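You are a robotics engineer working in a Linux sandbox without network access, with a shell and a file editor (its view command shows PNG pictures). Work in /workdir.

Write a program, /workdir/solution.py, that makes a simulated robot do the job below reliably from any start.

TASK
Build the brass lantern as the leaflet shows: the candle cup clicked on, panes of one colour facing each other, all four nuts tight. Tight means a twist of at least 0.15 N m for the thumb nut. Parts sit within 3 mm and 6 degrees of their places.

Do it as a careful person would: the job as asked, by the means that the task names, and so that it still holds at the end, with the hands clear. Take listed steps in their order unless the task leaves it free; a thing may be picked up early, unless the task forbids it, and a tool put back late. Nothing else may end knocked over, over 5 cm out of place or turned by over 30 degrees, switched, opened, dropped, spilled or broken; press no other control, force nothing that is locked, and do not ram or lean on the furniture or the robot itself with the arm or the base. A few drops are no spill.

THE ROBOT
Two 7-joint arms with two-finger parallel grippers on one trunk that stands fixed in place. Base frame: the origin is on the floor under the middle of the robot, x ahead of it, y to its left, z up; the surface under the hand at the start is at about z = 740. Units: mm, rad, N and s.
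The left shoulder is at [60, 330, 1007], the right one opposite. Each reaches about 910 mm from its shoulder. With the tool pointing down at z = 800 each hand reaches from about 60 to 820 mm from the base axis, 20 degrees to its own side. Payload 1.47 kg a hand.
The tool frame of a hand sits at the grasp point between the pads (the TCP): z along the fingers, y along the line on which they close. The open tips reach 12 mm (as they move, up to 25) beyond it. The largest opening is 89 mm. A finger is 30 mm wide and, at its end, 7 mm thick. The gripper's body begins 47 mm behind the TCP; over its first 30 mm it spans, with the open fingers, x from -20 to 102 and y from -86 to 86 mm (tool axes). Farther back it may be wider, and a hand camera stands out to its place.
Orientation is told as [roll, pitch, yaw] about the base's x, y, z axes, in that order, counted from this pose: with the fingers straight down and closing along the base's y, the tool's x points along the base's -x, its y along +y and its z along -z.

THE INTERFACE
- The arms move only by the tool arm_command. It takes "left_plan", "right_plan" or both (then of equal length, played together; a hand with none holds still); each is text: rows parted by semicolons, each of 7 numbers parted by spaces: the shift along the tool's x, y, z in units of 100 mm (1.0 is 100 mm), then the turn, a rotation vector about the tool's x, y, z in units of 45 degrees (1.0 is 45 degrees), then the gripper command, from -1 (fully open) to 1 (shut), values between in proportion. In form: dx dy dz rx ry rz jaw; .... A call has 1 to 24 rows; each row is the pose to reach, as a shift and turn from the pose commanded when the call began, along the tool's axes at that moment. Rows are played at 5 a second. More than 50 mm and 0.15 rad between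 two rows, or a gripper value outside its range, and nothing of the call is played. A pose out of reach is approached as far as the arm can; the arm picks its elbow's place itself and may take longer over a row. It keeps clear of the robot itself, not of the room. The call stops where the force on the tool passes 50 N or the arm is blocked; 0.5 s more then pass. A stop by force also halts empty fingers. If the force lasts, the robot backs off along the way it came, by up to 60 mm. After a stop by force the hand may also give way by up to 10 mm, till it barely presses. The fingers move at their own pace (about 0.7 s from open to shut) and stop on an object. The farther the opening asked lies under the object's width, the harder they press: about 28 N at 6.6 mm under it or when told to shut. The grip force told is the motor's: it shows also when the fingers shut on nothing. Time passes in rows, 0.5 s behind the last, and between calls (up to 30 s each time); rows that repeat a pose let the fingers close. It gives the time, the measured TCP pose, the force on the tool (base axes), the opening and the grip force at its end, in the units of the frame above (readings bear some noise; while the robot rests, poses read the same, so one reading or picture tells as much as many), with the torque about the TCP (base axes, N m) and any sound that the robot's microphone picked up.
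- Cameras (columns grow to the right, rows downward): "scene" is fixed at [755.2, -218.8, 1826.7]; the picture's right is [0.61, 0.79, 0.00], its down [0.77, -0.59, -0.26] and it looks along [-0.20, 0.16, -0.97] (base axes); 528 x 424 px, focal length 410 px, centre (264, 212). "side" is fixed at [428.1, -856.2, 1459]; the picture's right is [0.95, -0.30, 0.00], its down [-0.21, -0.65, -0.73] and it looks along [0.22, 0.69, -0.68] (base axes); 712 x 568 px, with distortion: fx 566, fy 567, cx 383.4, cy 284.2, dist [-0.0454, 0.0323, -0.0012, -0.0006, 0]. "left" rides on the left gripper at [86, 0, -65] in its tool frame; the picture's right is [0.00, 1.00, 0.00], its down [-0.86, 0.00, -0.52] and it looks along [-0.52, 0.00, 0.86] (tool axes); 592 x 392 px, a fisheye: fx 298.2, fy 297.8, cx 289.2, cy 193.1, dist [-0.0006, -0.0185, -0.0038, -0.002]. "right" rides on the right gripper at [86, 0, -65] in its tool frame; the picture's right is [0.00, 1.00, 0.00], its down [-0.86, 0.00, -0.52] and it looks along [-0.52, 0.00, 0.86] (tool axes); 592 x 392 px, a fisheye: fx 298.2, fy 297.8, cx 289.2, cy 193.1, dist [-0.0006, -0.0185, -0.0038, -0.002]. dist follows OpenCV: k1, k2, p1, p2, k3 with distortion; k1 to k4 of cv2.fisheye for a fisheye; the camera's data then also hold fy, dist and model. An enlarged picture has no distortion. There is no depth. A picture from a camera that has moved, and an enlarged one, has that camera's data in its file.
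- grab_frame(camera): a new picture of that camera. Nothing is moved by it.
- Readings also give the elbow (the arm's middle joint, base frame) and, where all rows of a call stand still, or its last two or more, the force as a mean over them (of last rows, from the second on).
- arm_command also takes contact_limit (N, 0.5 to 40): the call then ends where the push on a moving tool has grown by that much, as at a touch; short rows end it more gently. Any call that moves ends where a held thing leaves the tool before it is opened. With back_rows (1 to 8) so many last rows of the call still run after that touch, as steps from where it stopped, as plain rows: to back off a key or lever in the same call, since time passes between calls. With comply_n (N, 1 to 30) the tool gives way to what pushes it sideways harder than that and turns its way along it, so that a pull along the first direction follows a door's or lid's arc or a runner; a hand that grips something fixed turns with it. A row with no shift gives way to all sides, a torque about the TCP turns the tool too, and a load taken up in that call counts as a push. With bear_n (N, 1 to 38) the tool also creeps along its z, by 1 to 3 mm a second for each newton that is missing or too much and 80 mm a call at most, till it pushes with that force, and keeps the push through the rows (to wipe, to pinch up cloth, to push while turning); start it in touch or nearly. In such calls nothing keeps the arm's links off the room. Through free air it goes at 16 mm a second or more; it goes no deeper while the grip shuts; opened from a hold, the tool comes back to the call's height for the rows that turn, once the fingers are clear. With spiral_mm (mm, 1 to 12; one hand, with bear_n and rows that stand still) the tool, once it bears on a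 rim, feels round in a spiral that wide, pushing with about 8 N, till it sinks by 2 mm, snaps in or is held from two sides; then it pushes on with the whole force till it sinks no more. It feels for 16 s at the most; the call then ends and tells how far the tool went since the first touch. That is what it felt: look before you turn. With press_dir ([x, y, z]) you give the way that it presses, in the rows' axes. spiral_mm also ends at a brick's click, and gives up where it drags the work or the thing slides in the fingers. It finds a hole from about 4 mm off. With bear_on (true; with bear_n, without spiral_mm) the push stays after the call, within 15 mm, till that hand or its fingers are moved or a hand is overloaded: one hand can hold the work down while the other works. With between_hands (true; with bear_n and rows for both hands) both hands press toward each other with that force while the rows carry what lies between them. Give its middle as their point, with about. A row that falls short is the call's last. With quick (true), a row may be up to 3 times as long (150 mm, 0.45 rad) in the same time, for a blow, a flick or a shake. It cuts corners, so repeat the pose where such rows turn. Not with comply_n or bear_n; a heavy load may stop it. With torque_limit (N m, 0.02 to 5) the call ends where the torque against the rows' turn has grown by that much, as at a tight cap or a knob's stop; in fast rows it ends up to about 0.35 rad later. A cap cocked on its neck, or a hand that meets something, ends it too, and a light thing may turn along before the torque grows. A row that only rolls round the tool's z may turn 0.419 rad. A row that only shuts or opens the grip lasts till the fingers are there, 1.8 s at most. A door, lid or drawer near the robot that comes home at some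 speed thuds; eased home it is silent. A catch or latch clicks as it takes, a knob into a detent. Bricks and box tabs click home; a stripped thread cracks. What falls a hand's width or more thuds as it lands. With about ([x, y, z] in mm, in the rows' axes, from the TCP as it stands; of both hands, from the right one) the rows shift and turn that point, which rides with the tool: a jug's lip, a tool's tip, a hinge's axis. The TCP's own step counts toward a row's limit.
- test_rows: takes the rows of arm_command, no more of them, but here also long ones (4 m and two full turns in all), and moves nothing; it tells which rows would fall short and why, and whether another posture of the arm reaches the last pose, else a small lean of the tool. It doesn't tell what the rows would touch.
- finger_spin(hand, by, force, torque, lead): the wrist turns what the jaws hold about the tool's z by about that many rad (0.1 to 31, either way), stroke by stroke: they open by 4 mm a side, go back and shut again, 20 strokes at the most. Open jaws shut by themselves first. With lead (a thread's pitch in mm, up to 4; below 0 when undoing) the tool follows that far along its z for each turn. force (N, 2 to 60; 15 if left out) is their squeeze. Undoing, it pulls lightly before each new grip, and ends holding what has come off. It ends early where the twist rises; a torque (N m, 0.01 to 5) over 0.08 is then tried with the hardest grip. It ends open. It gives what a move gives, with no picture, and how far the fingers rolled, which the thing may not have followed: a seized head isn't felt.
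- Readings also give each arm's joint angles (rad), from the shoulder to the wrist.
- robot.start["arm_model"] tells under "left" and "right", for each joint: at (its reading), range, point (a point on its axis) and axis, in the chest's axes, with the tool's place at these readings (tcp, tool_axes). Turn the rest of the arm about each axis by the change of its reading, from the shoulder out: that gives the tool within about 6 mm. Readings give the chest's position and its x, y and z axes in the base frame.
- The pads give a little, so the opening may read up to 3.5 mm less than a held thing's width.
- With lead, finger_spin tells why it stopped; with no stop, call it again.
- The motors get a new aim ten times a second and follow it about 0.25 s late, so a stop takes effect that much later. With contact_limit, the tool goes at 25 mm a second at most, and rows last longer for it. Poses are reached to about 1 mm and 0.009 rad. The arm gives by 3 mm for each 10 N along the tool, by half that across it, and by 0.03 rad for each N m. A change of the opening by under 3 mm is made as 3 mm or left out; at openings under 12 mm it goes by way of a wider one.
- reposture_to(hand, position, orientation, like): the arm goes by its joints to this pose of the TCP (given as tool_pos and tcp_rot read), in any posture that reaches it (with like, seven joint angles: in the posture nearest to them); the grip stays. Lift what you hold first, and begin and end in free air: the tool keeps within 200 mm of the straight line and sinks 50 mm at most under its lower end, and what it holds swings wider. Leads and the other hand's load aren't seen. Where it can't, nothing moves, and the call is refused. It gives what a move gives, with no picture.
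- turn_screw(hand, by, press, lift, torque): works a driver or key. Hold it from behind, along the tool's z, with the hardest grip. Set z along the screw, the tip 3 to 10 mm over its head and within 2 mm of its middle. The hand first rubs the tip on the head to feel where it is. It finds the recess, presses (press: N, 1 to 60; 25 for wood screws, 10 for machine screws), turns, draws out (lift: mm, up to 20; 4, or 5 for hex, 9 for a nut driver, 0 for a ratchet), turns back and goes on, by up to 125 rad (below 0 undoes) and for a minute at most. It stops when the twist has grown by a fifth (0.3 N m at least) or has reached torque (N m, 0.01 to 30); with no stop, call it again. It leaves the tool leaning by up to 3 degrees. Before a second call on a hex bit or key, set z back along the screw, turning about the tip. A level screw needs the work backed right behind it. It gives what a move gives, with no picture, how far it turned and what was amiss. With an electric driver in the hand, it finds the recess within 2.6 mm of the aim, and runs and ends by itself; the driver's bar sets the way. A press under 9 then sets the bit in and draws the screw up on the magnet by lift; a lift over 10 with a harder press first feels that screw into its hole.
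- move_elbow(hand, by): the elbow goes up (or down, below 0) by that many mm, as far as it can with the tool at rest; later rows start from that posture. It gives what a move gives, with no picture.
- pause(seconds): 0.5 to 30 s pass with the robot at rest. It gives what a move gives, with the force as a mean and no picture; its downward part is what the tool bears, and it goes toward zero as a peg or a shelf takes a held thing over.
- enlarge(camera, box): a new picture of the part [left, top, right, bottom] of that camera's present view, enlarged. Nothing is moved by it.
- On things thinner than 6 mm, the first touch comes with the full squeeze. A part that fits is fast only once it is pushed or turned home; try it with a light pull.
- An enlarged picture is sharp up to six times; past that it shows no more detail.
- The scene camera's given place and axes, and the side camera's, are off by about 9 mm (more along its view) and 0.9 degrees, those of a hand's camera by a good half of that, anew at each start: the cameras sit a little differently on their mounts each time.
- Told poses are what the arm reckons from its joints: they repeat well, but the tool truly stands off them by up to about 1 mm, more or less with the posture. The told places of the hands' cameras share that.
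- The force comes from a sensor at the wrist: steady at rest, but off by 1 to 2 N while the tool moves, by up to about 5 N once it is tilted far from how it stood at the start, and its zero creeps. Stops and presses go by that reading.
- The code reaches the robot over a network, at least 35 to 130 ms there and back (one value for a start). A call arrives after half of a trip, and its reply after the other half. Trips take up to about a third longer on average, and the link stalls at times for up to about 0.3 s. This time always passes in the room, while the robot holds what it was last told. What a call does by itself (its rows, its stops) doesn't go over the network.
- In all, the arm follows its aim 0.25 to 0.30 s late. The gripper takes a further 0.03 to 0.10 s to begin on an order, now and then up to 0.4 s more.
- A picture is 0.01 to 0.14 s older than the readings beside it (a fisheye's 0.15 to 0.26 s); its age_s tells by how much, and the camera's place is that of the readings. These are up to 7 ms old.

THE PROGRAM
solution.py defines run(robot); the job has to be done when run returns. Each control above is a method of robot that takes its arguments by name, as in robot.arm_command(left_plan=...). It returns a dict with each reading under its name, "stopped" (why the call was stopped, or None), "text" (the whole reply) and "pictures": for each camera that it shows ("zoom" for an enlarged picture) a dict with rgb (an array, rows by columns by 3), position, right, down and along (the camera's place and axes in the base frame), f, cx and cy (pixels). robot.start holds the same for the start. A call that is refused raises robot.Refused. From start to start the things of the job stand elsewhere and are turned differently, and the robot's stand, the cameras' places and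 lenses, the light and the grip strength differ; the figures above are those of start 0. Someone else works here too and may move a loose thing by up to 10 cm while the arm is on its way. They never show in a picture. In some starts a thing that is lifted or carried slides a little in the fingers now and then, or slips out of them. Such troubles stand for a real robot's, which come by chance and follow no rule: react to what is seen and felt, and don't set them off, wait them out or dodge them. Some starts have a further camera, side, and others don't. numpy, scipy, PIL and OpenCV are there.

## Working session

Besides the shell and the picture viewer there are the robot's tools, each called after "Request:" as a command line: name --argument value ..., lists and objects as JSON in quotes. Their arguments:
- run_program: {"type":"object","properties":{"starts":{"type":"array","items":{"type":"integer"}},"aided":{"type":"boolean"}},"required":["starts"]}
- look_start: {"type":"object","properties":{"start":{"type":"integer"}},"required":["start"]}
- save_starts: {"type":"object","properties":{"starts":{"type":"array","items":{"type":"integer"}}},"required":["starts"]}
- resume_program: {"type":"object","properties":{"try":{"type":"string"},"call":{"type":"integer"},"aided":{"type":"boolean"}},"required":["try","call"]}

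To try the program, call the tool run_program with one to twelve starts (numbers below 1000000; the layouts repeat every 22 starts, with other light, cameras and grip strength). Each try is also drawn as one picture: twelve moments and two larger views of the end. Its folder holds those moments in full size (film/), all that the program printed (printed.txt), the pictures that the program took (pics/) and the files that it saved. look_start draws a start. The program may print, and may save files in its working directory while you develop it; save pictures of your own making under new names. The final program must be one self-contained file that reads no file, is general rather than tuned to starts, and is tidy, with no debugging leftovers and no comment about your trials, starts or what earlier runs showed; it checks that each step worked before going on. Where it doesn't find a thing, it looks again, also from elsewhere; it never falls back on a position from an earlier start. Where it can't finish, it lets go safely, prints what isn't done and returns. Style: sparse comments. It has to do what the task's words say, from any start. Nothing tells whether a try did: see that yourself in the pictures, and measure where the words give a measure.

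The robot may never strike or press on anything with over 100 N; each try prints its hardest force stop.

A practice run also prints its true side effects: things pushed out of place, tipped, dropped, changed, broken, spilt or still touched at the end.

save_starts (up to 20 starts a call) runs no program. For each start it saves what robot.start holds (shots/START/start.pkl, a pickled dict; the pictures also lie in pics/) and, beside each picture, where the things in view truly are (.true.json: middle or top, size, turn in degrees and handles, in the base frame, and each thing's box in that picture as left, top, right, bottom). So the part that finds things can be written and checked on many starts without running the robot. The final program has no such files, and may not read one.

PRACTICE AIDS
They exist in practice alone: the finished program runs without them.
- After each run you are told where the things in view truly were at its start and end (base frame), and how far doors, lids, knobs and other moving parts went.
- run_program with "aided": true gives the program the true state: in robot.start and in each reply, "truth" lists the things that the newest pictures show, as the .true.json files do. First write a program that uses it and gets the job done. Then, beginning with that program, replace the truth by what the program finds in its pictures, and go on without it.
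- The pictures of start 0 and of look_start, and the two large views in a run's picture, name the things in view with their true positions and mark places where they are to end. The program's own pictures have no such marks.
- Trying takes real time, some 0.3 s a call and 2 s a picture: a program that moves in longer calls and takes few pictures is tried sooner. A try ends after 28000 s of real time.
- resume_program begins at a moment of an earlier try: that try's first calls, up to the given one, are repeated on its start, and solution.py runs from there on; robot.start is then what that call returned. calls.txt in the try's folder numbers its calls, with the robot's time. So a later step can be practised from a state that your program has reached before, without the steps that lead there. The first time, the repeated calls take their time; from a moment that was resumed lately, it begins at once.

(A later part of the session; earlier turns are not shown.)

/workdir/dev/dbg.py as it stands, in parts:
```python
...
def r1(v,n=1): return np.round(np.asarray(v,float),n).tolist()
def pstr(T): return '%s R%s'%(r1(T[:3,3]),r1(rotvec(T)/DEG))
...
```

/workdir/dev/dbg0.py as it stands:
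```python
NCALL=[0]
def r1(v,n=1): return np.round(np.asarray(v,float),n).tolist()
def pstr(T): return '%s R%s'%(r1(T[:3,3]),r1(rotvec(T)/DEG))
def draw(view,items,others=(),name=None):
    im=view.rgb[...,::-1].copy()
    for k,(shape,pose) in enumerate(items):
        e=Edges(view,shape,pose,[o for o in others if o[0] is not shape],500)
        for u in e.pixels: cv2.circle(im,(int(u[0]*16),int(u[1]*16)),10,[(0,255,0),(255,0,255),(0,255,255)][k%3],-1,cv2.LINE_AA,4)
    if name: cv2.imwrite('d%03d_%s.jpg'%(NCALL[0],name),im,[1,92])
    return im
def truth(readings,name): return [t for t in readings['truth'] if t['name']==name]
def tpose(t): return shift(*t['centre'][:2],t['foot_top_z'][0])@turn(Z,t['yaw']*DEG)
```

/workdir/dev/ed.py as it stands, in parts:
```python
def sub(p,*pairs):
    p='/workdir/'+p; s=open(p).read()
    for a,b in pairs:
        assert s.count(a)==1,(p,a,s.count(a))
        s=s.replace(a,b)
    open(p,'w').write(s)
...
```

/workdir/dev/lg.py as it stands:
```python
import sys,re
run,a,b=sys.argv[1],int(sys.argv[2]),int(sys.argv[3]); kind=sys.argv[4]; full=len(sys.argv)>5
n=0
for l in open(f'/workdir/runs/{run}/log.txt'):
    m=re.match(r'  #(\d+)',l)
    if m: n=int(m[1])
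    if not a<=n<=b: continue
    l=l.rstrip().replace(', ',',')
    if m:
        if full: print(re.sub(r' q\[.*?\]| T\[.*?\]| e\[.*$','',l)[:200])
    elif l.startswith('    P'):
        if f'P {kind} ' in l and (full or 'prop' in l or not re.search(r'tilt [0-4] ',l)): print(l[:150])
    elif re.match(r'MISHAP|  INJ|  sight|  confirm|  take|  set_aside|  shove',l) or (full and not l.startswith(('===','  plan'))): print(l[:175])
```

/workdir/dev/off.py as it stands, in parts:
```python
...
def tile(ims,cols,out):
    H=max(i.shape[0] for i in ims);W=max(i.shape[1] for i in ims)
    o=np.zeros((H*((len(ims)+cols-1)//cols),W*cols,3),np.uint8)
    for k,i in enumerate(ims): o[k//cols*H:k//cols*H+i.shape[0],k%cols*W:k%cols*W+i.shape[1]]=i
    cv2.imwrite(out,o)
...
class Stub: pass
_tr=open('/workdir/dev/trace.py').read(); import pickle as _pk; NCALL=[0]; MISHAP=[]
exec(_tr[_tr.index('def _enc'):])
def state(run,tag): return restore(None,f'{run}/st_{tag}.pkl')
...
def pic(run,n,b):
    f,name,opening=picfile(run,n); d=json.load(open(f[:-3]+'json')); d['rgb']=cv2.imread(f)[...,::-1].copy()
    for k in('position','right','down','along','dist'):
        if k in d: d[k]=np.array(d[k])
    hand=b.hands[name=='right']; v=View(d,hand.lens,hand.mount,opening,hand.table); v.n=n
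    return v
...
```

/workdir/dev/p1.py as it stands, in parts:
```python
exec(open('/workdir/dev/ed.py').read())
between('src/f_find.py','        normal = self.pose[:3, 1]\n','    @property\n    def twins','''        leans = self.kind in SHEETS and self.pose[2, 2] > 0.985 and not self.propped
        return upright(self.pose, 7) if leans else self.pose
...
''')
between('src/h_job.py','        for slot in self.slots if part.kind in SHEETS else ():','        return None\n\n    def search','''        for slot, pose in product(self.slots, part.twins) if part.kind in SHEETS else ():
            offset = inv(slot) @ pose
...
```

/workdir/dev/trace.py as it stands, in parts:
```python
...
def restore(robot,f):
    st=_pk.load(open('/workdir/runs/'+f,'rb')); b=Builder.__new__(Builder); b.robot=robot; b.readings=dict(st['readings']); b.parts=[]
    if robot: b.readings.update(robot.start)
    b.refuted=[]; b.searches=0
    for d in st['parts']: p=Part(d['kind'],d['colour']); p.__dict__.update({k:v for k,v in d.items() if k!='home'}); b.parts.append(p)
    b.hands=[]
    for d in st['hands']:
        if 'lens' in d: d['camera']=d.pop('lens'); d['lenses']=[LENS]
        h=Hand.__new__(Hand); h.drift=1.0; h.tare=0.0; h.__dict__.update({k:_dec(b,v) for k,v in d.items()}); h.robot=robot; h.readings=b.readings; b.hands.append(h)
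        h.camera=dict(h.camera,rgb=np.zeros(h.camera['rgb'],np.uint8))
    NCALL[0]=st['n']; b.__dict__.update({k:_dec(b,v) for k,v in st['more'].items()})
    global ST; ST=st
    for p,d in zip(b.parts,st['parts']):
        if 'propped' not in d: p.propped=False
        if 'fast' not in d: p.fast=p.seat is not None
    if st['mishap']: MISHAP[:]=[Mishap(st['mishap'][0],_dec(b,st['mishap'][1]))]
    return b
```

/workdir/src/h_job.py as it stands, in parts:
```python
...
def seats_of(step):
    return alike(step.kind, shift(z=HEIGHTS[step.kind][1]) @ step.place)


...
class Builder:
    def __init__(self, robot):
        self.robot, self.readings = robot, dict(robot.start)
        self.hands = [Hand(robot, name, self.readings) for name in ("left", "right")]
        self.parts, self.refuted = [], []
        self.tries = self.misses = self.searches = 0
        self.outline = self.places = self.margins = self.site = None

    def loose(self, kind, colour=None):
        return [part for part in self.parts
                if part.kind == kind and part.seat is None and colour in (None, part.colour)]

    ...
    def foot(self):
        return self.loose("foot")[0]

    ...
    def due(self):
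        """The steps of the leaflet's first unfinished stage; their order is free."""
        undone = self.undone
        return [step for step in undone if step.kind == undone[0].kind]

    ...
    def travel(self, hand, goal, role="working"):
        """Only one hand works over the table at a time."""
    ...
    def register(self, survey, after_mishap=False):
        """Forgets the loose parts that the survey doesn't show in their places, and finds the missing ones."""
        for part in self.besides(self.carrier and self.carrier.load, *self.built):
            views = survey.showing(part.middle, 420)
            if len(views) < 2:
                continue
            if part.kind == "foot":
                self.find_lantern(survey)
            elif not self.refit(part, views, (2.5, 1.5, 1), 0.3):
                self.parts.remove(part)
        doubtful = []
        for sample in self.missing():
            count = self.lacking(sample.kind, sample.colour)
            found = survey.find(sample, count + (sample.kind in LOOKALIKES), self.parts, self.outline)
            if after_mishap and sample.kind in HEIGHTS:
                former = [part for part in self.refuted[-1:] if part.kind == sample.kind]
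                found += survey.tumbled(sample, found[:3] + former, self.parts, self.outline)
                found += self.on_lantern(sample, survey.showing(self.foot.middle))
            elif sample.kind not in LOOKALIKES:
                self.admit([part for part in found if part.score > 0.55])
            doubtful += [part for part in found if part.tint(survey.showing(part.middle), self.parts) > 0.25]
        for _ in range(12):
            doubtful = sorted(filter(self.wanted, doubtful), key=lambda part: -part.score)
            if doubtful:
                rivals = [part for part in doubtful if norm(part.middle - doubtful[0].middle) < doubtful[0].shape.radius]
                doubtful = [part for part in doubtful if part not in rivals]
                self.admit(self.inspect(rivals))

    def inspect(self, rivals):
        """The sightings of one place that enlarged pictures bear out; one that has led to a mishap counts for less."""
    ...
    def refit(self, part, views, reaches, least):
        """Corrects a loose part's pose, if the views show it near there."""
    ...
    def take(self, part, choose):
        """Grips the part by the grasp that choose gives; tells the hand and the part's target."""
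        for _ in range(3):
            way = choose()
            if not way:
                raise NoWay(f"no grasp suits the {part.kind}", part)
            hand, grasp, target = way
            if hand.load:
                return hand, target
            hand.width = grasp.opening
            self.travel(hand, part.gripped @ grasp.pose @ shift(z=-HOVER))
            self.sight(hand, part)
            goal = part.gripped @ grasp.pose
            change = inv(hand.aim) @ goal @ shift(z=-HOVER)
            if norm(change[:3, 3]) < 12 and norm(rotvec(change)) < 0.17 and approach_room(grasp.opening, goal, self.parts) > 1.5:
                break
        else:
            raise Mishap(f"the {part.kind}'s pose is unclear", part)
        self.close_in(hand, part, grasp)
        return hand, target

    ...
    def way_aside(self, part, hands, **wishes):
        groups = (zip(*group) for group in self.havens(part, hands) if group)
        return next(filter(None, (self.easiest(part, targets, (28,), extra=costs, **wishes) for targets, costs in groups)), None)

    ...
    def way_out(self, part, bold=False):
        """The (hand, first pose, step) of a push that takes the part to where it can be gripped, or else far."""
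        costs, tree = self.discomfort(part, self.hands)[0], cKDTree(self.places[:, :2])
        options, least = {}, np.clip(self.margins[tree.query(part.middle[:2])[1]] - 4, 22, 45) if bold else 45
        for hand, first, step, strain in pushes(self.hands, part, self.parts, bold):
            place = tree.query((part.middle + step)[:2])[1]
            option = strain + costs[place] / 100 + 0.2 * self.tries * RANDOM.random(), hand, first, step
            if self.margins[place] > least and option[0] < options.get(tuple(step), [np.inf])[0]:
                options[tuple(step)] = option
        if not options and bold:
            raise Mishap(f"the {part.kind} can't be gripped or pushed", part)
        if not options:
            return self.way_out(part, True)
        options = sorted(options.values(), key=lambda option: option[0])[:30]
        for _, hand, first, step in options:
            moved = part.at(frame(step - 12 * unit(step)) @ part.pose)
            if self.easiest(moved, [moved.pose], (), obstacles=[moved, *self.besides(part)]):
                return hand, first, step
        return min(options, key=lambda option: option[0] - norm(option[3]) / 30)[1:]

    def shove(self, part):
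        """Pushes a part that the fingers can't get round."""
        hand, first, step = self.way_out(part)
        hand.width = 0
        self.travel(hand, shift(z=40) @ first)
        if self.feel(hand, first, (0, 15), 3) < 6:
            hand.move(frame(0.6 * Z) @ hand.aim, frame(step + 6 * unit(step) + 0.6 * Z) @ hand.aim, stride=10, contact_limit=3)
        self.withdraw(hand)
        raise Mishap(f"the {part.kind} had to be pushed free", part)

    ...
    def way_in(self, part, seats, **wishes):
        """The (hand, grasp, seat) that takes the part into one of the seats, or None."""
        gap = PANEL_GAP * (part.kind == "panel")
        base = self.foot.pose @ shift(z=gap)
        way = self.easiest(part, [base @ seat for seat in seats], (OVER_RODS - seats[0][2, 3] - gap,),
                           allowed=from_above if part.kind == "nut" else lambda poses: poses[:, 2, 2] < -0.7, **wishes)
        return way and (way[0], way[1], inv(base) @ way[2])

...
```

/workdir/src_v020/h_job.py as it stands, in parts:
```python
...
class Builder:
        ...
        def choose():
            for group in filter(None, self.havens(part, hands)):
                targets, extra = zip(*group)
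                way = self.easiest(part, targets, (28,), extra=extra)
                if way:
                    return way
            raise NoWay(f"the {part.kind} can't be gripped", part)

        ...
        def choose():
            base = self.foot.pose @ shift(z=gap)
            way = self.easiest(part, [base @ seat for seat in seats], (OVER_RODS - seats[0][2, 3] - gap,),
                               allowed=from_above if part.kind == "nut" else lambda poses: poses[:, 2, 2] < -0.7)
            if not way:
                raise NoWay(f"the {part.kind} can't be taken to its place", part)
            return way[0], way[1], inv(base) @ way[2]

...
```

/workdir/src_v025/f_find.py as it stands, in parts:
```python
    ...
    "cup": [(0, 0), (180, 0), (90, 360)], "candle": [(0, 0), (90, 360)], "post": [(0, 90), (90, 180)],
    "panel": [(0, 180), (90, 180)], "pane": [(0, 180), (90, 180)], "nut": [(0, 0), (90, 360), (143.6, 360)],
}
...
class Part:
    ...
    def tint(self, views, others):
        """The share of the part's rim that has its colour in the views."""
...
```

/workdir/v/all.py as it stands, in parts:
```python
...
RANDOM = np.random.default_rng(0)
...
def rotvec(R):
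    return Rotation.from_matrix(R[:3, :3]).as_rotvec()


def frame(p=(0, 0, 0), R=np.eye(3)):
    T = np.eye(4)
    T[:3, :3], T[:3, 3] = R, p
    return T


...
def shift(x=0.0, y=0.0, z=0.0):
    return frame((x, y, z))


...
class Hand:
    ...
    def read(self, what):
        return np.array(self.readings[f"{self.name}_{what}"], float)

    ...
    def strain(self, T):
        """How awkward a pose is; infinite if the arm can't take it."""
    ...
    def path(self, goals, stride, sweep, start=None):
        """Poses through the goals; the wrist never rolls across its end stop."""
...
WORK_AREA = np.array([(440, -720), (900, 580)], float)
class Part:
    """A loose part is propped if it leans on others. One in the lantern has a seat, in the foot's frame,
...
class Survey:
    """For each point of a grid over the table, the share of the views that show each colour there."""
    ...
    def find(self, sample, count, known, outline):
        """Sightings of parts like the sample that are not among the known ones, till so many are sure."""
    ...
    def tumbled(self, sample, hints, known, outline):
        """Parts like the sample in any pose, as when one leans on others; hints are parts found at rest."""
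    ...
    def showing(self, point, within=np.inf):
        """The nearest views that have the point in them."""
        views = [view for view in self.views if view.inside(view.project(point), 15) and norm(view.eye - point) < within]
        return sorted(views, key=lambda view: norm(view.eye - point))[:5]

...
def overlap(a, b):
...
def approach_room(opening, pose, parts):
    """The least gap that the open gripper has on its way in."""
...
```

View /workdir/runs/025_start83/d689_inspect.jpg

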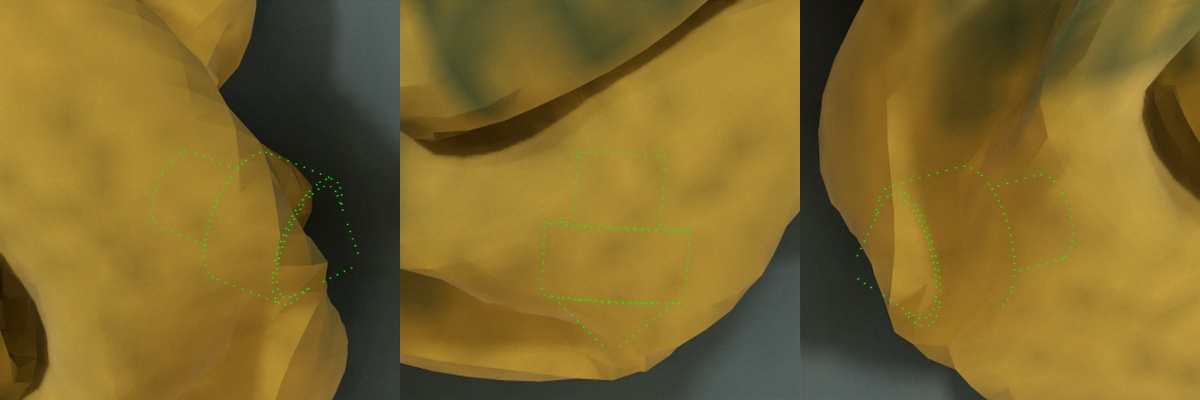

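```bash
cd /workdir; sed -n 1360,1372p runs/025_start83/log.txt | cut -c1-150; ls runs/025_start83/d*inspect*
```

```text
  #744 1972s/3554 r arm_c n24  -> [655.3, -480.5, 963.4] F[-1.4, 0.5, 0.0] T[-0.08, -0.17, -0.04] op88.8/0.2 q[-0.6, 0.3, 0.4, 1.9, 0.0, 0.7, -0.3]  e
  #746 1975s/3558 r arm_c n11  -> [639.2, -350.2, 956.6] F[-1.5, 0.3, 0.0] T[-0.04, -0.17, -0.07] op88.8/0.0 q[-0.7, 0.1, 0.6, 2.2, 0.6, 0.4, -0.9]  e
  #748 1979s/3563 r arm_c n15  -> [630.7, -345.6, 958.1] F[-1.4, 0.5, -0.1] T[-0.08, -0.19, -0.06] op88.8/0.1 q[-0.7, 0.3, 0.7, 1.9, 0.1, 0.8, -1.4]  
  #749 1983s/3567 r arm_c n14  -> [623.6, -340.8, 958.8] F[-1.6, 0.5, -0.1] T[-0.08, -0.22, -0.04] op88.8/0.1 q[-0.6, 0.5, 0.7, 1.6, -0.1, 1.3, -1.9] 
  #751 1988s/3573 r arm_c n20  -> [642.7, -161.3, 961.5] F[-1.9, 0.4, 0.0] T[-0.06, -0.24, -0.13] op88.8/0.0 q[-0.4, 0.3, 0.7, 1.9, 0.2, 0.6, -0.8]  e
  #753 1992s/3577 r arm_c n14  -> [656.0, -99.5, 972.9] F[-1.8, 0.4, 0.5] T[-0.09, -0.23, -0.05] op88.8/0.1 q[0.0, 0.4, 0.4, 1.6, -0.2, 0.9, 0.4]  e[-
  #754 1995s/3581 r arm_c n14  -> [668.1, -44.0, 981.5] F[-1.5, 0.2, 0.0] T[-0.03, -0.19, 0.03] op88.8/0.0 q[0.4, 0.7, 0.2, 1.1, -0.4, 1.3, 1.3]  e[-0
=== saved reg755 call 755 time 1995.3 real 3583 cpu 222 rss 448
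  lantern [572.4, 25.3, 740.5] R[-0.1, 0.1, 66.0] score 0.54 step [0.7, 0.9, -0.8] [-0.04, 0.12, 0.08] truth d[1.0, 0.5, 1.3] yaw 66.0 tilt 0 z[740.0,
  #756 2018s/3619 r arm_c n20  -> [628.3, -489.6, 912.0] F[-1.7, 0.5, 0.1] T[-0.08, -0.23, 0.05] op88.8/0.0 q[-0.2, 0.4, -0.1, 1.7, -0.2, 1.0, 1.3]  e
  #758 2023s/3626 r arm_c n21  -> [619.5, -464.3, 913.9] F[-1.7, 0.5, 0.0] T[-0.08, -0.22, -0.01] op88.8/0.0 q[-0.4, 0.2, 0.1, 2.1, -0.1, 0.5, 0.0]  e
  #760 2028s/3633 r arm_c n21  -> [638.7, -445.5, 912.7] F[-2.0, 0.7, -0.1] T[-0.11, -0.27, -0.06] op88.8/0.1 q[-0.5, 0.4, 0.3, 1.7, 0.0, 1.0, -1.2]  
  inspect [623.0, -470.0, 754.0] [('nut', '', 0.96, 0.29, 't144'), ('nut', 'p', 0.61, 0.22, 't1')] 
runs/025_start83/d036_inspect.jpg
runs/025_start83/d043_inspect.jpg
runs/025_start83/d050_inspect.jpg
runs/025_start83/d057_inspect.jpg
runs/025_start83/d066_inspect.jpg
runs/025_start83/d1026_inspect.jpg
runs/025_start83/d1033_inspect.jpg
runs/025_start83/d1040_inspect.jpg
runs/025_start83/d1047_inspect.jpg
runs/025_start83/d304_inspect.jpg
runs/025_start83/d371_inspect.jpg
runs/025_start83/d397_inspect.jpg
runs/025_start83/d442_inspect.jpg
runs/025_start83/d466_inspect.jpg
runs/025_start83/d489_inspect.jpg
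runs/025_start83/d513_inspect.jpg
runs/025_start83/d535_inspect.jpg
runs/025_start83/d559_inspect.jpg
runs/025_start83/d582_inspect.jpg
runs/025_start83/d682_inspect.jpg
runs/025_start83/d689_inspect.jpg
runs/025_start83/d696_inspect.jpg
runs/025_start83/d703_inspect.jpg
runs/025_start83/d710_inspect.jpg
runs/025_start83/d717_inspect.jpg
runs/025_start83/d724_inspect.jpg
runs/025_start83/d761_inspect.jpg
runs/025_start83/d768_inspect.jpg
runs/025_start83/d775_inspect.jpg
runs/025_start83/d782_inspect.jpg
runs/025_start83/d789_inspect.jpg
runs/025_start83/d824_inspect.jpg
runs/025_start83/d831_inspect.jpg
runs/025_start83/d838_inspect.jpg
runs/025_start83/d845_inspect.jpg
runs/025_start83/d852_inspect.jpg
runs/025_start83/d961_inspect.jpg
runs/025_start83/d968_inspect.jpg
runs/025_start83/d975_inspect.jpg
runs/025_start83/d982_inspect.jpg
runs/025_start83/d989_inspect.jpg
```

View /workdir/runs/025_start83/d761_inspect.jpg

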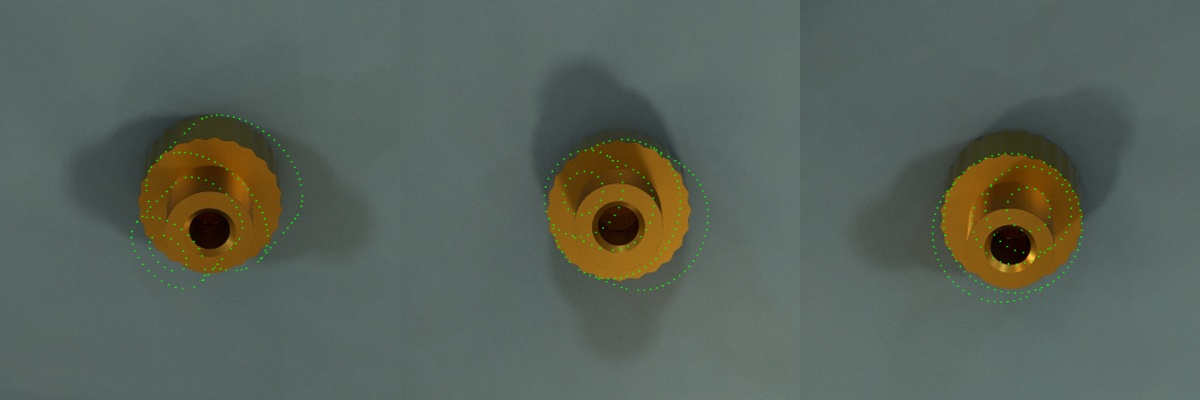

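```bash
cd /workdir; cat > dev/t52.py <<'EOF'
exec(open('/workdir/dev/ed.py').read())
sub('src/f_find.py',('"nut": [(0, 0), (90, 360), (143.6, 360)],','"nut": [(0, 0), (180, 0), (90, 360), (143.6, 360)],'))
sub('src/h_job.py',
('''            elif not self.refit(part, views, (2.5, 1.5, 1), 0.3):
                self.parts.remove(part)
''','''            elif not self.refit(part, views, (2.5, 1.5, 1), 0.3) or part.tint(views, self.parts) < 0.12:
                self.parts.remove(part)
'''),
('''        for _ in range(3):
            way = choose()
''','''        for lenience in (1, 2, 3):
            way = choose()
'''),
('''            if norm(change[:3, 3]) < 12 and norm(rotvec(change)) < 0.17 and approach_room(grasp.opening, goal, self.parts) > 1.5:
                break
''','''            near = norm(change[:3, 3]) < 12 * lenience and norm(rotvec(change)) < 0.17 * lenience
            if near and np.isfinite(hand.strain(goal)) and approach_room(grasp.opening, goal, self.parts) > 1.5:
                break
'''),
)
EOF
python3 dev/t52.py; python3 dev/lg.py 025_start83 280 620 pane | head -80
```

```text
  take -> ('left','[0.0,-0.0,72.6] R[180.0,0.0,0.0]') 15.6s
  INJECTED drop of pane [559.3,309.4,872.9]
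MISHAP 286 try 1 the pane slipped out of the fingers
    P pane orange  [511.2,377.2,748.2] 0.67 tilt 82 truth d[-0.8,0.2,1.2] yaw -95.0 tilt 99 z[739.0,754.0]
  sight pane [626.5,377.8,748.7] R[-0.2,-0.2,86.7] scores [0.72] truth d[-0.6,-0.2,-0.3] yaw -93.0 tilt 0 z[749.0,821.0]
  take -> ('left','[5.2,-0.0,72.4] R[179.8,0.0,-7.9]') 8.4s
  confirm pane [0.72] best 0.72 [-0.0,-0.1,-0.3] R[-0.4,0.0,-0.4] n [70,102] truth d[-1.0,1.3,0.9] yaw 65.0 tilt 0 z[800.0,872.0]
  sight pane [692.6,374.6,748.6] R[-2.0,-1.9,87.0] scores [0.64] truth d[-0.0,-0.4,-0.4] yaw -93.0 tilt 3 z[749.0,822.0]
  take -> ('left','[0.0,-0.0,72.6] R[180.0,0.0,0.0]') 15.0s
  confirm pane [0.7] best 0.70 [0.1,-0.4,0.8] R[-0.1,-0.1,0.1] n [74,111] truth d[-0.4,1.4,1.2] yaw 156.0 tilt 0 z[800.0,872.0]
  sight pane [758.3,371.3,748.7] R[-1.9,-1.7,86.8] scores [0.65] truth d[-0.2,0.4,-0.3] yaw -93.0 tilt 3 z[749.0,822.0]
  take -> ('left','[-5.2,-0.0,72.4] R[179.8,0.0,7.9]') 15.4s
MISHAP 353 try 1 the pane slipped out of the fingers
    P pane orange  [512.5,376.9,748.5] 0.70 tilt 80 truth d[1.5,-0.1,1.5] yaw -95.0 tilt 99 z[739.0,754.0]
  sight pane [758.1,372.5,749.1] R[0.3,0.3,86.7] scores [0.7] truth d[-0.7,0.5,0.1] yaw -94.0 tilt 0 z[749.0,821.0]
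  take -> ('left','[5.2,0.0,72.4] R[-0.0,-175.0,0.0]') 12.5s
MISHAP 380 try 2 the pane slipped out of the fingers
    P pane orange  [513.2,376.4,749.1] 0.71 tilt 81 truth d[2.2,-0.6,2.1] yaw -95.0 tilt 99 z[739.0,754.0]
  sight pane [758.5,371.1,748.9] R[0.1,0.1,86.8] scores [0.74] truth d[-0.4,-0.9,-0.1] yaw -94.0 tilt 0 z[749.0,821.0]
  take -> ('left','[-5.2,-0.0,72.4] R[179.8,0.0,7.9]') 6.2s
  confirm pane [0.63] best 0.63 [-0.0,-0.4,-0.1] R[-0.2,0.0,-0.3] n [75,113] truth d[-0.0,0.9,1.2] yaw 65.0 tilt 0 z[800.0,872.0]
MISHAP 425 try 1 the pane had to be pushed free
    P pane orange  [518.5,386.9,748.3] 0.76 tilt 79 truth d[-0.5,0.9,0.3] yaw -93.0 tilt 101 z[739.0,756.0]
MISHAP 446 try 2 the pane had to be pushed free
    P pane orange  [518.8,386.8,748.4] 0.72 tilt 80 truth d[-0.2,0.8,0.4] yaw -93.0 tilt 101 z[739.0,756.0]
MISHAP 470 try 3 the pane had to be pushed free
    P pane orange  [518.7,387.2,748.0] 0.70 tilt 80 truth d[-0.3,0.2,-0.0] yaw -93.0 tilt 101 z[739.0,756.0]
MISHAP 493 try 4 the pane had to be pushed free
    P pane orange  [518.9,386.8,748.4] 0.68 tilt 80 truth d[-1.1,-0.2,0.4] yaw -93.0 tilt 101 z[739.0,756.0]
MISHAP 517 try 5 the pane had to be pushed free
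    P pane orange  [518.9,387.0,748.3] 0.64 tilt 79 truth d[-1.1,0.0,0.3] yaw -93.0 tilt 101 z[739.0,756.0]
MISHAP 539 try 6 the pane had to be pushed free
    P pane orange  [519.7,387.2,748.6] 0.65 tilt 80 truth d[-0.3,0.2,0.6] yaw -93.0 tilt 101 z[739.0,756.0]
MISHAP 564 try 7 the pane had to be pushed free
    P pane orange  [517.0,527.3,742.5] 0.78 tilt 90 truth d[-1.0,0.3,0.5] yaw -91.0 tilt 90 z[740.0,743.0]
  sight pane [553.4,526.6,742.2] R[-69.1,-68.8,68.2] scores [0.86] truth d[-0.6,0.2,0.3] yaw -91.0 tilt 90 z[740.0,743.0]
  take -> ('left','[-34.6,36.6,8.2] R[88.9,-15.6,15.6]') 14.5s
  take -> ('right','[23.2,-0.0,75.4] R[179.3,0.0,-15.7]') 0.0s
  confirm pane [0.61] best 0.61 [-0.1,-0.3,0.2] R[0.2,0.1,0.3] n [92,116] truth d[1.0,0.6,1.5] yaw -24.0 tilt 180 z[800.0,872.0]
  sight roof [675.8,-390.9,749.9] R[0.1,-0.3,25.4] scores [0.72] truth d[0.6,0.0,0.9] yaw -155.0 tilt 0 z[749.0,823.0]
```

```bash
cd /workdir; cat dev/t34.py; cat dev/t48.py; grep -n "SHOVE" -A8 runs/025_start83/log.txt | cut -c1-210 | sed -e 's/ q\[.*\] / /' | head -60
```

```text
exec(open('/workdir/dev/off.py').read())
for run in sys.argv[1:]:
    out=[]
    for k in range(19):
        try: b=state(run,'fit%d'%k)
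        except FileNotFoundError: continue
        for p in b.built:
            if p.kind=='nut': p.rise=0
            p.fast=True
        if not b.undone: continue
        b.tries=0; b.search=lambda v:None; res=[]
        for part in b.candidates()[:4]:
            if part.seat is not None: continue
            step=next(s for s in b.due if s.colour==part.colour); seats=seats_of(step); gap=PANEL_GAP*(part.kind=='panel'); base=b.foot.pose@shift(z=gap)
            ways=[plan(h,part,[base@s for s in seats],(OVER_RODS-seats[0][2,3]-gap,),b.parts,allowed=from_above if part.kind=='nut' else lambda poses:poses[:,2,2]<-0.7) for h in b.hands]
            c=min([w[0] for w in ways if w],default=None)
            if c is None and part.kind=='nut':
                for g in filter(None,b.havens(part,b.hands)):
                    ws=[plan(h,part,[a for a,_ in g],(28,),b.parts,extra=[c for _,c in g]) for h in b.hands]
                    c=min([w[0] for w in ws if w],default=None); res.append('h'); break
            res.append('X' if c is None else '%.1f'%c)
            if c is not None: break
        out.append(step.kind[:4]+':'+'/'.join(res))
    print(run,' '.join(out),flush=True)
import re,glob,sys
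for f in sorted(glob.glob('/workdir/runs/%s*/log.txt'%sys.argv[1])):
    L=open(f).read().split('\n')
    for i,l in enumerate(L):
        if l.startswith('  sight pan'):
            nxt=[]
            for x in L[i+1:i+16]:
                if x.startswith(('MISHAP','  take','  sight','  plan')): break
                nxt.append(x)
            fe=[x for x in nxt if x.startswith('  feel')]
            if len(fe)==2:
                pl=[x for x in L[max(0,i-14):i] if x.startswith('  plan') and 'cost' in x and ' left ' in x]
                k=[j for j,x in enumerate(nxt) if x.startswith('  feel')][1]
                ops=[re.search(r'-> (\[.*?\]).*op([\d.]+)',x).groups() for x in nxt[k-1:k+3] if x.startswith('  #')]
                ok='MISS' if any('missed' in x for x in nxt) else 'ok'
                print(f.split('/')[3][-2:],re.search(r'#(\d+)',nxt[0])[1],ok,l[8:13],l[l.index('truth'):],'feel %.1f'%float(fe[1].split()[2]),[(o[0].split(',')[2][:-1],o[1]) for o in ops], pl and re.search(r"'(\[.*?R\[.*?\])', (\d+)",pl[-1]).groups())
723:SHOVE pre 420 pane [513.2, 376.4, 749.1] truth d[2.2, -0.6, 2.1] yaw -95.0 tilt 99 z[739.0, 754.0]
724-  plan left pane [565.1, 420.4, 749.1] ('cost 1.04', '[-7.9, 23.6, 36.0] R[89.0, -15.7, -15.7]', 88, 'pick', [216.67, 0.69, 0.72, 0.61], [0.12, -0.34, -0.93], 'place', [216.67, 0.69, 0.72, 0.61], [0.12, -0.
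725-  plan left pane [565.1, 420.4, 749.1] None 0.0s
726-  plan right pane [565.1, 420.4, 749.1] None 0.0s
727-  plan right pane [565.1, 420.4, 749.1] None 0.0s
728-  #421 975s/2160 l arm_c n18  -> [529.6, 178.9, 868.2] F[0.2, -0.9, -0.7] T[0.13, 0.01, 0.02] op0.0/22.7  e[-0.6, -0.3, -0.4][-0.3, 0.09, 0.07]
729-  #422 980s/2163 l arm_c n18  -> [453.1, 325.9, 802.8] F[0.0, -0.6, -0.7] T[0.09, 0.01, 0.01] op0.0/23.0  e[-1.9, -1.1, -0.6][-0.16, 0.01, 0.17]
730-  #423 983s/2165 l arm_c n8 {'contact_limit': 3} -> [454.6, 327.0, 763.8] F[0.1, -0.6, -0.6] T[0.08, 0.02, 0.02] op0.0/22.5  e[-0.4, -0.0, 0.4][-0.16, 0.01, 0.17]
731-  feel -> 0.45098155826566705 2.0s
--
736:SHOVE fail 425 pane [513.2, 376.4, 749.1] truth d[-5.8, -9.6, 1.1] yaw -93.0 tilt 101 z[739.0, 756.0]
737-MISHAP 425 try 1 the pane had to be pushed free
738-=== saved m425 call 425 time 986.0 real 2167 cpu 154 rss 448
739-  #426 987s/2168 l arm_c n1  -> [464.4, 335.9, 807.2] F[0.1, -0.5, -0.6] T[0.07, 0.01, 0.02] op18.9/0.2  e[0.1, -0.0, 0.0][0.0, 0.0, -0.0]
740-  #427 991s/2170 l arm_c n16  -> [489.5, 337.0, 868.4] F[-0.1, -0.7, -0.6] T[0.09, -0.01, 0.01] op88.8/0.0  e[0.0, -0.8, 0.4][0.04, -0.12, -0.13]
741-  #428 995s/2172 l arm_c n15  -> [510.7, 339.4, 910.5] F[0.0, -0.8, -0.7] T[0.11, 0.0, 0.01] op88.8/0.1  e[0.2, -0.0, 0.0][0.33, -0.02, 0.02]
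742-  #430 1000s/2176 l arm_c n19  -> [520.9, 371.3, 914.4] F[0.4, -1.4, -0.8] T[0.18, 0.02, 0.05] op88.8/0.1  e[-0.2, -0.7, 0.2][0.02, 0.04, -0.18]
743-  #432 1005s/2180 l arm_c n20  -> [519.9, 382.2, 914.4] F[0.2, -1.1, -0.9] T[0.19, 0.0, 0.05] op88.8/0.1  e[-0.2, -0.2, 0.2][0.05, -0.05, 0.13]
744-  #434 1010s/2184 l arm_c n19  -> [503.5, 412.2, 910.6] F[0.1, -0.6, -0.7] T[0.1, 0.01, 0.02] op88.8/0.1  e[0.4, 0.1, 0.1][0.04, -0.29, -0.33]
--
797:SHOVE pre 442 pane [518.5, 386.9, 748.3] truth d[-0.5, 0.9, 0.3] yaw -93.0 tilt 101 z[739.0, 756.0]
798-  plan left pane [563.8, 402.8, 748.3] ('cost 1.56', '[-7.9, 23.6, 36.0] R[89.0, -15.7, -15.7]', 88, 'pick', [230.83, 0.62, 0.7, 0.69], [0.15, -0.34, -0.93], 'place', [230.83, 0.62, 0.7, 0.69], [0.15, -0.34
799-  plan left pane [563.8, 402.8, 748.3] None 0.0s
800-  plan right pane [563.8, 402.8, 748.3] None 0.0s
801-  plan right pane [563.8, 402.8, 748.3] None 0.0s
802-  #443 1042s/2212 l arm_c n17  -> [458.2, 364.7, 803.4] F[-0.1, -1.0, -0.5] T[0.15, -0.02, 0.02] op0.0/22.9  e[-0.2, -1.0, 0.0][-0.2, 0.05, 0.12]
803-  #444 1045s/2214 l arm_c n8 {'contact_limit': 3} -> [458.3, 365.7, 763.4] F[0.0, -0.8, -0.5] T[0.12, 0.01, 0.02] op0.0/23.5  e[-0.1, 0.0, 0.0][-0.2, 0.05, 0.12]
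804-  feel -> 0.041318928419811614 1.9s
805-  #445 1046s/2215 l arm_c n11 {'contact_limit': 3} -> [464.0, 367.3, 764.5] F[-1.1, -1.0, 1.7] T[0.13, -0.03, 0.0] op0.0/22.6 e[-56.6, -20.3, 0.5]
--
809:SHOVE fail 446 pane [518.5, 386.9, 748.3] truth d[-0.5, 0.9, 0.3] yaw -93.0 tilt 101 z[739.0, 756.0]
810-MISHAP 446 try 2 the pane had to be pushed free
811-=== saved m446 call 446 time 1048.0 real 2216 cpu 162 rss 448
812-  #447 1049s/2217 l arm_c n1  -> [463.3, 367.1, 806.9] F[0.2, -1.1, -0.7] T[0.16, 0.03, 0.02] op18.9/0.0  e[0.1, -0.1, 0.0][-0.0, 0.0, -0.0]
813-  #448 1051s/2218 l arm_c n3  -> [463.4, 367.4, 808.1] F[0.1, -0.9, -0.4] T[0.13, 0.01, 0.02] op18.9/0.1  e[0.2, 0.2, -0.1][-0.0, 0.0, -0.0]
814-  #449 1054s/2220 l arm_c n14  -> [493.3, 357.2, 870.1] F[-0.2, -1.0, -0.5] T[0.14, -0.03, 0.01] op88.8/0.0  e[0.5, -0.5, 0.2][0.31, 0.01, 0.01]
815-  #450 1058s/2222 l arm_c n13  -> [516.2, 349.1, 910.3] F[0.0, -1.1, -0.5] T[0.14, 0.01, 0.01] op88.8/0.0  e[-0.5, -0.7, -0.2][0.21, -0.01, 0.11]
816-  #452 1062s/2226 l arm_c n19  -> [527.0, 381.5, 914.7] F[0.0, -1.6, -0.8] T[0.21, -0.03, 0.06] op88.8/0.0  e[0.4, -1.1, 0.5][0.44, 0.01, -0.15]
817-  #454 1064s/2228 l arm_c n4  -> [526.4, 382.0, 1015.8] F[0.2, -1.6, -0.7] T[0.21, 0.01, 0.06] op88.8/0.2  e[-0.3, -0.3, 0.1][-0.12, -0.01, -0.05]
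--
873:SHOVE pre 466 pane [518.8, 386.8, 748.4] truth d[-0.2, 0.8, 0.4] yaw -93.0 tilt 101 z[739.0, 756.0]
874-  plan left pane [564.1, 402.7, 748.4] ('cost 1.57', '[-7.9, 23.6, 36.0] R[89.0, -15.7, -15.7]', 88, 'pick', [227.43, 0.64, 0.73, 0.66], [0.14, -0.34, -0.93], 'place', [227.43, 0.64, 0.73, 0.66], [0.14, -0.
875-  plan left pane [564.1, 402.7, 748.4] None 0.0s
876-  plan right pane [564.1, 402.7, 748.4] None 0.0s
877-  plan right pane [564.1, 402.7, 748.4] None 0.0s
878-  #467 1113s/2272 l arm_c n17  -> [457.8, 365.1, 803.1] F[0.3, -1.2, -0.3] T[0.17, 0.05, 0.03] op0.0/20.0  e[-0.8, -0.6, -0.3][0.07, 0.15, 0.33]
879-  #468 1116s/2274 l arm_c n8 {'contact_limit': 3} -> [458.5, 365.5, 763.1] F[0.2, -0.9, -0.4] T[0.13, 0.04, 0.02] op0.0/19.7  e[-0.1, -0.2, -0.3][0.07, 0.15, 0.33]
880-  feel -> -0.25748448978181393 1.8s
881-  #469 1118s/2275 l arm_c n11 {'contact_limit': 3} -> [464.8, 368.2, 765.0] F[0.1, -1.0, -0.4] T[0.14, 0.03, 0.01] op0.0/20.0 e[-56.1, -19.3, 1.0]
--
885:SHOVE fail 470 pane [518.8, 386.8, 748.4] truth d[-0.2, -0.2, 0.4] yaw -93.0 tilt 101 z[739.0, 756.0]
886-MISHAP 470 try 3 the pane had to be pushed free
887-=== saved m470 call 470 time 1119.3 real 2276 cpu 171 rss 448
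888-  #471 1124s/2278 r arm_c n19  -> [350.3, -439.8, 1020.4] F[-1.2, 0.4, -0.2] T[-0.06, -0.17, 0.0] op34.5/0.1  e[0.3, 0.2, 0.4][0.14, 0.25, 0.02]
889-  #472 1125s/2279 l arm_c n1  -> [464.1, 367.5, 806.2] F[0.4, -1.1, -0.5] T[0.16, 0.07, 0.02] op18.9/0.1  e[0.1, -0.1, 0.1][-0.0, 0.0, -0.0]
890-  #473 1126s/2280 l arm_c n3  -> [464.2, 367.6, 808.3] F[0.6, -1.1, -0.7] T[0.15, 0.09, 0.01] op18.9/0.0  e[0.2, 0.0, 0.1][0.0, 0.0, 0.0]
891-  #474 1130s/2282 l arm_c n14  -> [493.6, 357.8, 870.3] F[0.1, -1.0, -0.7] T[0.13, 0.04, 0.01] op88.8/0.1  e[0.3, 0.0, 0.4][0.15, -0.07, -0.32]
892-  #475 1133s/2284 l arm_c n13  -> [516.4, 349.7, 910.8] F[0.3, -1.0, -0.5] T[0.12, 0.05, 0.01] op88.8/0.1  e[-0.5, -0.1, 0.3][-0.19, -0.1, -0.15]
893-  #477 1138s/2288 l arm_c n19  -> [527.2, 382.6, 915.2] F[0.4, -1.5, -0.8] T[0.2, 0.02, 0.06] op88.8/0.0  e[0.4, 0.0, 1.0][0.05, 0.09, -0.36]
--
```

```bash
cd /workdir; cat > dev/t52.py <<'EOF'
exec(open('/workdir/dev/ed.py').read())
sub('src/h_job.py',
('''        self.parts, self.refuted = [], []
''','''        self.parts, self.refuted, self.pushed = [], [], []
'''),
('''            place = tree.query((part.middle + step)[:2])[1]
            option = strain + costs[place] / 100 + 0.2 * self.tries * RANDOM.random(), hand, first, step
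''','''            start, place = tree.query([first[:2, 3], (part.middle + step)[:2]])[1]
            repeats = sum(norm(old - first[:3, 3]) < 15 for old in self.pushed)
            cost = strain + costs[place] / 100 + 1.5 * repeats + 0.2 * self.tries * RANDOM.random()
            option = cost, hand, shift(z=1.8 * (self.margins[start] < 15)) @ first, step
'''),
('''        hand.width = 0
        self.travel(hand, shift(z=40) @ first)
''','''        self.pushed.append(first[:3, 3])
        hand.width = 0
        self.travel(hand, shift(z=40) @ first)
'''),
)
sub('dev/trace.py',("b.refuted=[]; b.searches=0","b.refuted=[]; b.searches=0; b.pushed=[]"))
EOF
python3 dev/t52.py; cat > dev/t53.py <<'EOF'
exec(open('/workdir/dev/off.py').read())
run='025_start83'
b=state(run,'reg755'); print(ST['extra'])
vs=[pic(run,n,b) for n in ST['extra']]
iv=[pic(run,n,b) for n in (757,759,761)]
b.look_round=lambda *a:iv
p=Part('nut','brass'); p.pose=frame(np.array([623,-470,754])-p.shape.middle); got=b.inspect([p]); print([(q.score,pstr(q.pose)) for q in got],p.score)
b.parts.append(p); b.tries=0
step=b.due[0]; print(step.kind)
t=time.time(); print('way_in',b.way_in(p,seats_of(step)),time.time()-t)
w=b.way_aside(p,b.hands); print(w and (w[0].name,pstr(w[1].pose),w[1].opening,pstr(w[2])),time.time()-t)
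p.pose=w[2]
print('way_in',b.way_in(p,seats_of(step)),time.time()-t)
w=b.way_aside(p,b.hands); print(w and (w[0].name,pstr(w[1].pose),w[1].opening,pstr(w[2])),time.time()-t)
p.pose=w[2]
w=b.way_in(p,seats_of(step)); print(w and (w[0].name,pstr(w[1].pose),w[1].opening,pstr(w[2])),time.time()-t)
EOF
python3 dev/t53.py
```

```text
[669, 671, 673, 675, 730, 733, 735, 738, 740, 743, 745, 747, 750, 752, 755]
[(np.float64(0.4978555274767903), '[624.6, -468.5, 766.9] R[-179.9, -0.0, 0.4]')] 0.4978555274767903
nut
way_in None 0.663090705871582
('right', '[0.0, 8.8, -3.3] R[31.3, -31.3, 86.0]', 41, '[626.0, -469.5, 764.3] R[90.0, 0.0, 0.0]') 1.2092182636260986
way_in None 1.297896146774292
('right', '[0.0, 7.8, 33.6] R[97.5, -97.5, 45.5]', 41, '[626.0, -486.0, 740.0] R[0.0, 0.0, 0.0]') 1.6021795272827148
('right', '[0.0, 0.0, 34.0] R[178.5, -23.5, 0.0]', 41, '[50.0, -50.0, 137.0] R[-0.0, -0.0, -15.0]') 1.8718290328979492
```

```bash
cd /workdir; python3 dev/lg.py 025_start78 0 2000 candle | tail -20; tail -12 runs/025_start78/log.txt | cut -c1-200; echo ----; python3 dev/lg.py 025_start84 0 2000 candle | tail -20; grep -n "missing\|inspect\|MOVED\|=== saved" runs/025_start84/log.txt | cut -c1-200 | tail -30
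```

```text
  sight nut [537.4,-337.3,762.8] R[42.4,-100.7,-100.2] scores [0.61,0.6,0.34,0.25]
  take -> ('right','[-15.6,0.0,31.0] R[-90.7,90.7,-52.4]') 21.9s
  set_aside -> None 54.0s
  sight cup [592.4,-148.2,749.5] R[-15.7,-18.5,10.3] scores [0.3] truth d[70.9,2.0,1.8] yaw -166.0 tilt 24 z[737.0,783.0]
MISHAP 92 try 1 the cup is not where it was
  sight cup [520.7,-150.8,748.3] R[-17.3,-16.9,-0.0] scores [0.33] truth d[-0.1,0.1,0.6] yaw -166.0 tilt 24 z[737.0,783.0]
  take -> ('right','[0.0,-0.0,39.9] R[173.9,46.6,0.0]') 18.0s
MISHAP 127 try 2 the cup didn't go in
  take -> ('right','[-1.0,-0.1,40.0] R[-173.8,-46.6,0.1]') 0.0s
  confirm cup [0.47] best 0.47 [0.1,0.1,0.1] R[0.1,0.0,-0.0] n [268,208] truth d[-0.2,-0.7,0.2] yaw -148.0 tilt 0 z[764.0,791.0]
  sight candle [613.7,-187.7,749.2] R[0.0,-0.4,0.0] scores [0.69] truth d[-0.5,0.3,0.2] yaw -130.0 tilt 0 z[749.0,809.0]
  take -> ('right','[-8.0,-0.0,58.4] R[179.3,0.0,15.7]') 10.4s
  INJECTED drop of candle [590.7,-98.6,980.1]
MISHAP 151 try 1 the candle slipped out of the fingers
    P candle white  [568.1,-103.1,753.0] 0.65 tilt 90 truth d[0.1,0.9,2.0] yaw -131.0 tilt 90 z[736.0,765.0]
MISHAP 169 try 2 the candle can't be gripped or pushed
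    P candle white  [568.0,-103.2,753.3] 0.65 tilt 89 truth d[-0.0,0.8,2.3] yaw -131.0 tilt 90 z[736.0,765.0]
    P nut brass  [696.9, -604.5, 754.9] 0.73 tilt 90 
    P nut brass  [552.7, -505.4, 754.9] 0.64 tilt 90 
    P candle white  [568.0, -103.2, 753.3] 0.65 tilt 89 truth d[-0.0, 0.8, 2.3] yaw -131.0 tilt 90 z[736.0, 765.0]
    missing []
  plan left candle [568.0, -103.2, 753.3] None 0.1s
  plan right candle [568.0, -103.2, 753.3] None 0.1s
  !! take no grasp suits the candle
  plan left candle [568.0, -103.2, 753.3] None 0.0s
  plan right candle [568.0, -103.2, 753.3] None 0.3s
  plan left candle [568.0, -103.2, 753.3] None 0.2s
  plan right candle [568.0, -103.2, 753.3] None 3.3s
  plan left candle [568.0, -103.2, 753.3] None 0.3s
----
MISHAP 70 try 1 the lantern is not where it was
  sight cup [517.5,-166.6,747.9] R[0.7,-25.7,-3.1] scores [0.21] truth d[-0.4,0.4,0.0] yaw -15.0 tilt 26 z[738.0,782.0]
  take -> ('left','[1.7,-0.0,39.8] R[177.6,-23.4,-7.8]') 26.1s
  INJECTED drop of cup [562.9,-18.1,947.0]
MISHAP 98 try 1 the cup slipped out of the fingers
  sight cup [600.1,-12.5,764.2] R[-0.1,-0.0,20.1] scores [0.44] truth d[-0.9,0.5,0.7] yaw -39.0 tilt 0 z[764.0,791.0]
  take -> ('left','[-0.0,-0.0,39.9] R[166.3,-68.9,-0.0]') 10.7s
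  confirm cup [0.48] best 0.48 [0.0,-0.1,0.2] R[0.0,0.1,0.0] n [267,244] truth d[-0.3,0.5,-0.8] yaw -69.0 tilt 0 z[764.0,791.0]
  sight candle [607.9,-225.7,749.4] R[-0.0,-0.5,0.0] scores [0.56] truth d[-0.3,0.3,0.4] yaw -114.0 tilt 0 z[749.0,809.0]
  take -> ('right','[0.0,-0.0,59.1] R[180.0,0.0,0.0]') 13.9s
  INJECTED drop of candle [565.6,-5.2,963.9]
MISHAP 146 try 1 the candle slipped out of the fingers
22:=== saved reg32 call 32 time 84.1 real 134 cpu 4 rss 210
26:  inspect [560.0, -342.0, 767.0] [('nut', '', 1.0, 0.62, 't0'), ('cup', '', 0.69, 0.27, 't1')] 
31:  inspect [808.0, -281.0, 754.0] [('nut', '', 0.82, 0.56, 't89')] 
36:  inspect [512.0, -167.0, 762.0] [('cup', '', 0.78, 0.73, 't26'), ('nut', '', 0.56, 0.3, 't19')] truth d[0.3, 0.3, 1.7] yaw -15.0 tilt 26 z[738.0, 782.0]
43:  inspect [552.0, -449.0, 763.0] [('nut', '', 0.75, 0.67, 't89')] 
48:  inspect [559.0, -510.0, 754.0] [('nut', '', 0.71, 0.66, 't90')] 
72:    missing []
74:=== saved sec0 call 68 time 198.0 real 899 cpu 65 rss 326
76:=== saved fet0 call 68 time 198.0 real 899 cpu 65 rss 326
77:MOVED belief foot [50.9, -57.1, 0.0]
82:=== saved m70 call 70 time 204.4 real 904 cpu 66 rss 343
87:=== saved reg78 call 78 time 225.8 real 924 cpu 66 rss 350
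114:    missing []
126:=== saved fit0 call 87 time 250.8 real 949 cpu 70 rss 395
146:=== saved m98 call 98 time 286.1 real 983 cpu 74 rss 395
153:=== saved reg108 call 108 time 309.5 real 1005 cpu 75 rss 395
159:  inspect [601.0, -13.0, 779.0] [('cup', 'p', 0.51, 0.48, 't0')] truth d[-0.3, 0.3, 1.7] yaw -39.0 tilt 0 z[764.0, 791.0]
183:    missing []
217:=== saved fit1 call 136 time 380.1 real 1081 cpu 86 rss 395
236:=== saved m146 call 146 time 403.9 real 1101 cpu 87 rss 395
244:=== saved reg157 call 157 time 428.9 real 1123 cpu 87 rss 395
250:  inspect [858.0, -170.0, 753.0] [('candle', '', 0.45, 0.17, 't90')] truth d[284.4, -125.8, -41.3] yaw -99.0 tilt 0 z[764.0, 824.0]
```

```bash
cd /workdir; cat > dev/t54.py <<'EOF'
exec(open('/workdir/dev/off.py').read())
run='025_start84'
b=state(run,'reg157'); print(ST['extra'])
vs=[pic(run,n,b) for n in ST['extra']]
tile([v.rgb[...,::-1] for v in vs],2,'a.jpg')
s=Survey(vs,WORK_AREA); sample=Part('candle','white')
print([t for t in ST['truth'] if 'candle' in t['name']])
f=s.find(sample,1,b.parts,b.outline); print([(r1(p.middle),p.score) for p in f])
for _ in range(2):
  f=s.tumbled(sample,[],b.parts,b.outline); print([(r1(p.middle),round(p.score,2),p.tint(s.showing(p.middle),b.parts),[o.kind for o in b.parts if overlap(p,o)]) for p in f])
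run='025_start78'
b=state(run,'m169'); import glob
print([t for t in ST['truth'] if 'candle' in t['name']]); print(pstr(b.foot.pose), pstr(b.loose('board')[0].pose))
print(sorted(os.path.basename(f) for f in glob.glob('/workdir/runs/025_start78/d1[5-9]*')))
EOF
python3 dev/t54.py
```

```text
[151, 153, 155, 157]
[{'name': 'short candle', 'centre': [574.0, -44.0, 794.0], 'size': [21.0, 21.0, 60.0], 'yaw': -99.0, 'tilt': 0, 'foot_top_z': [764.0, 824.0]}, {'name': 'candle cup', 'centre': [566.0, -7.0, 778.0], 'size': [38.0, 38.0, 27.0], 'yaw': -69.0, 'tilt': 0, 'foot_top_z': [764.0, 791.0]}]
[([863.6, -173.4, 750.4], np.float64(0.44401157176291306)), ([473.7, 316.2, 750.6], np.float64(0.3581131287535413)), ([875.8, -97.2, 770.4], np.float64(0.35740370268595717)), ([473.9, 262.4, 750.5], np.float64(0.3538808464868404))]
[]
[]
[{'name': 'short candle', 'centre': [568.0, -104.0, 751.0], 'size': [21.0, 21.0, 60.0], 'yaw': -131.0, 'tilt': 90, 'foot_top_z': [736.0, 765.0]}, {'name': 'candle cup', 'centre': [572.0, -6.0, 778.0], 'size': [38.0, 38.0, 27.0], 'yaw': -148.0, 'tilt': 0, 'foot_top_z': [764.0, 791.0]}]
[572.6, -5.9, 741.0] R[-0.0, -0.1, 66.1] [644.9, -309.1, 740.0] R[0.0, 0.0, -0.2]
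['d169_inspect.jpg', 'd185_inspect.jpg']
```

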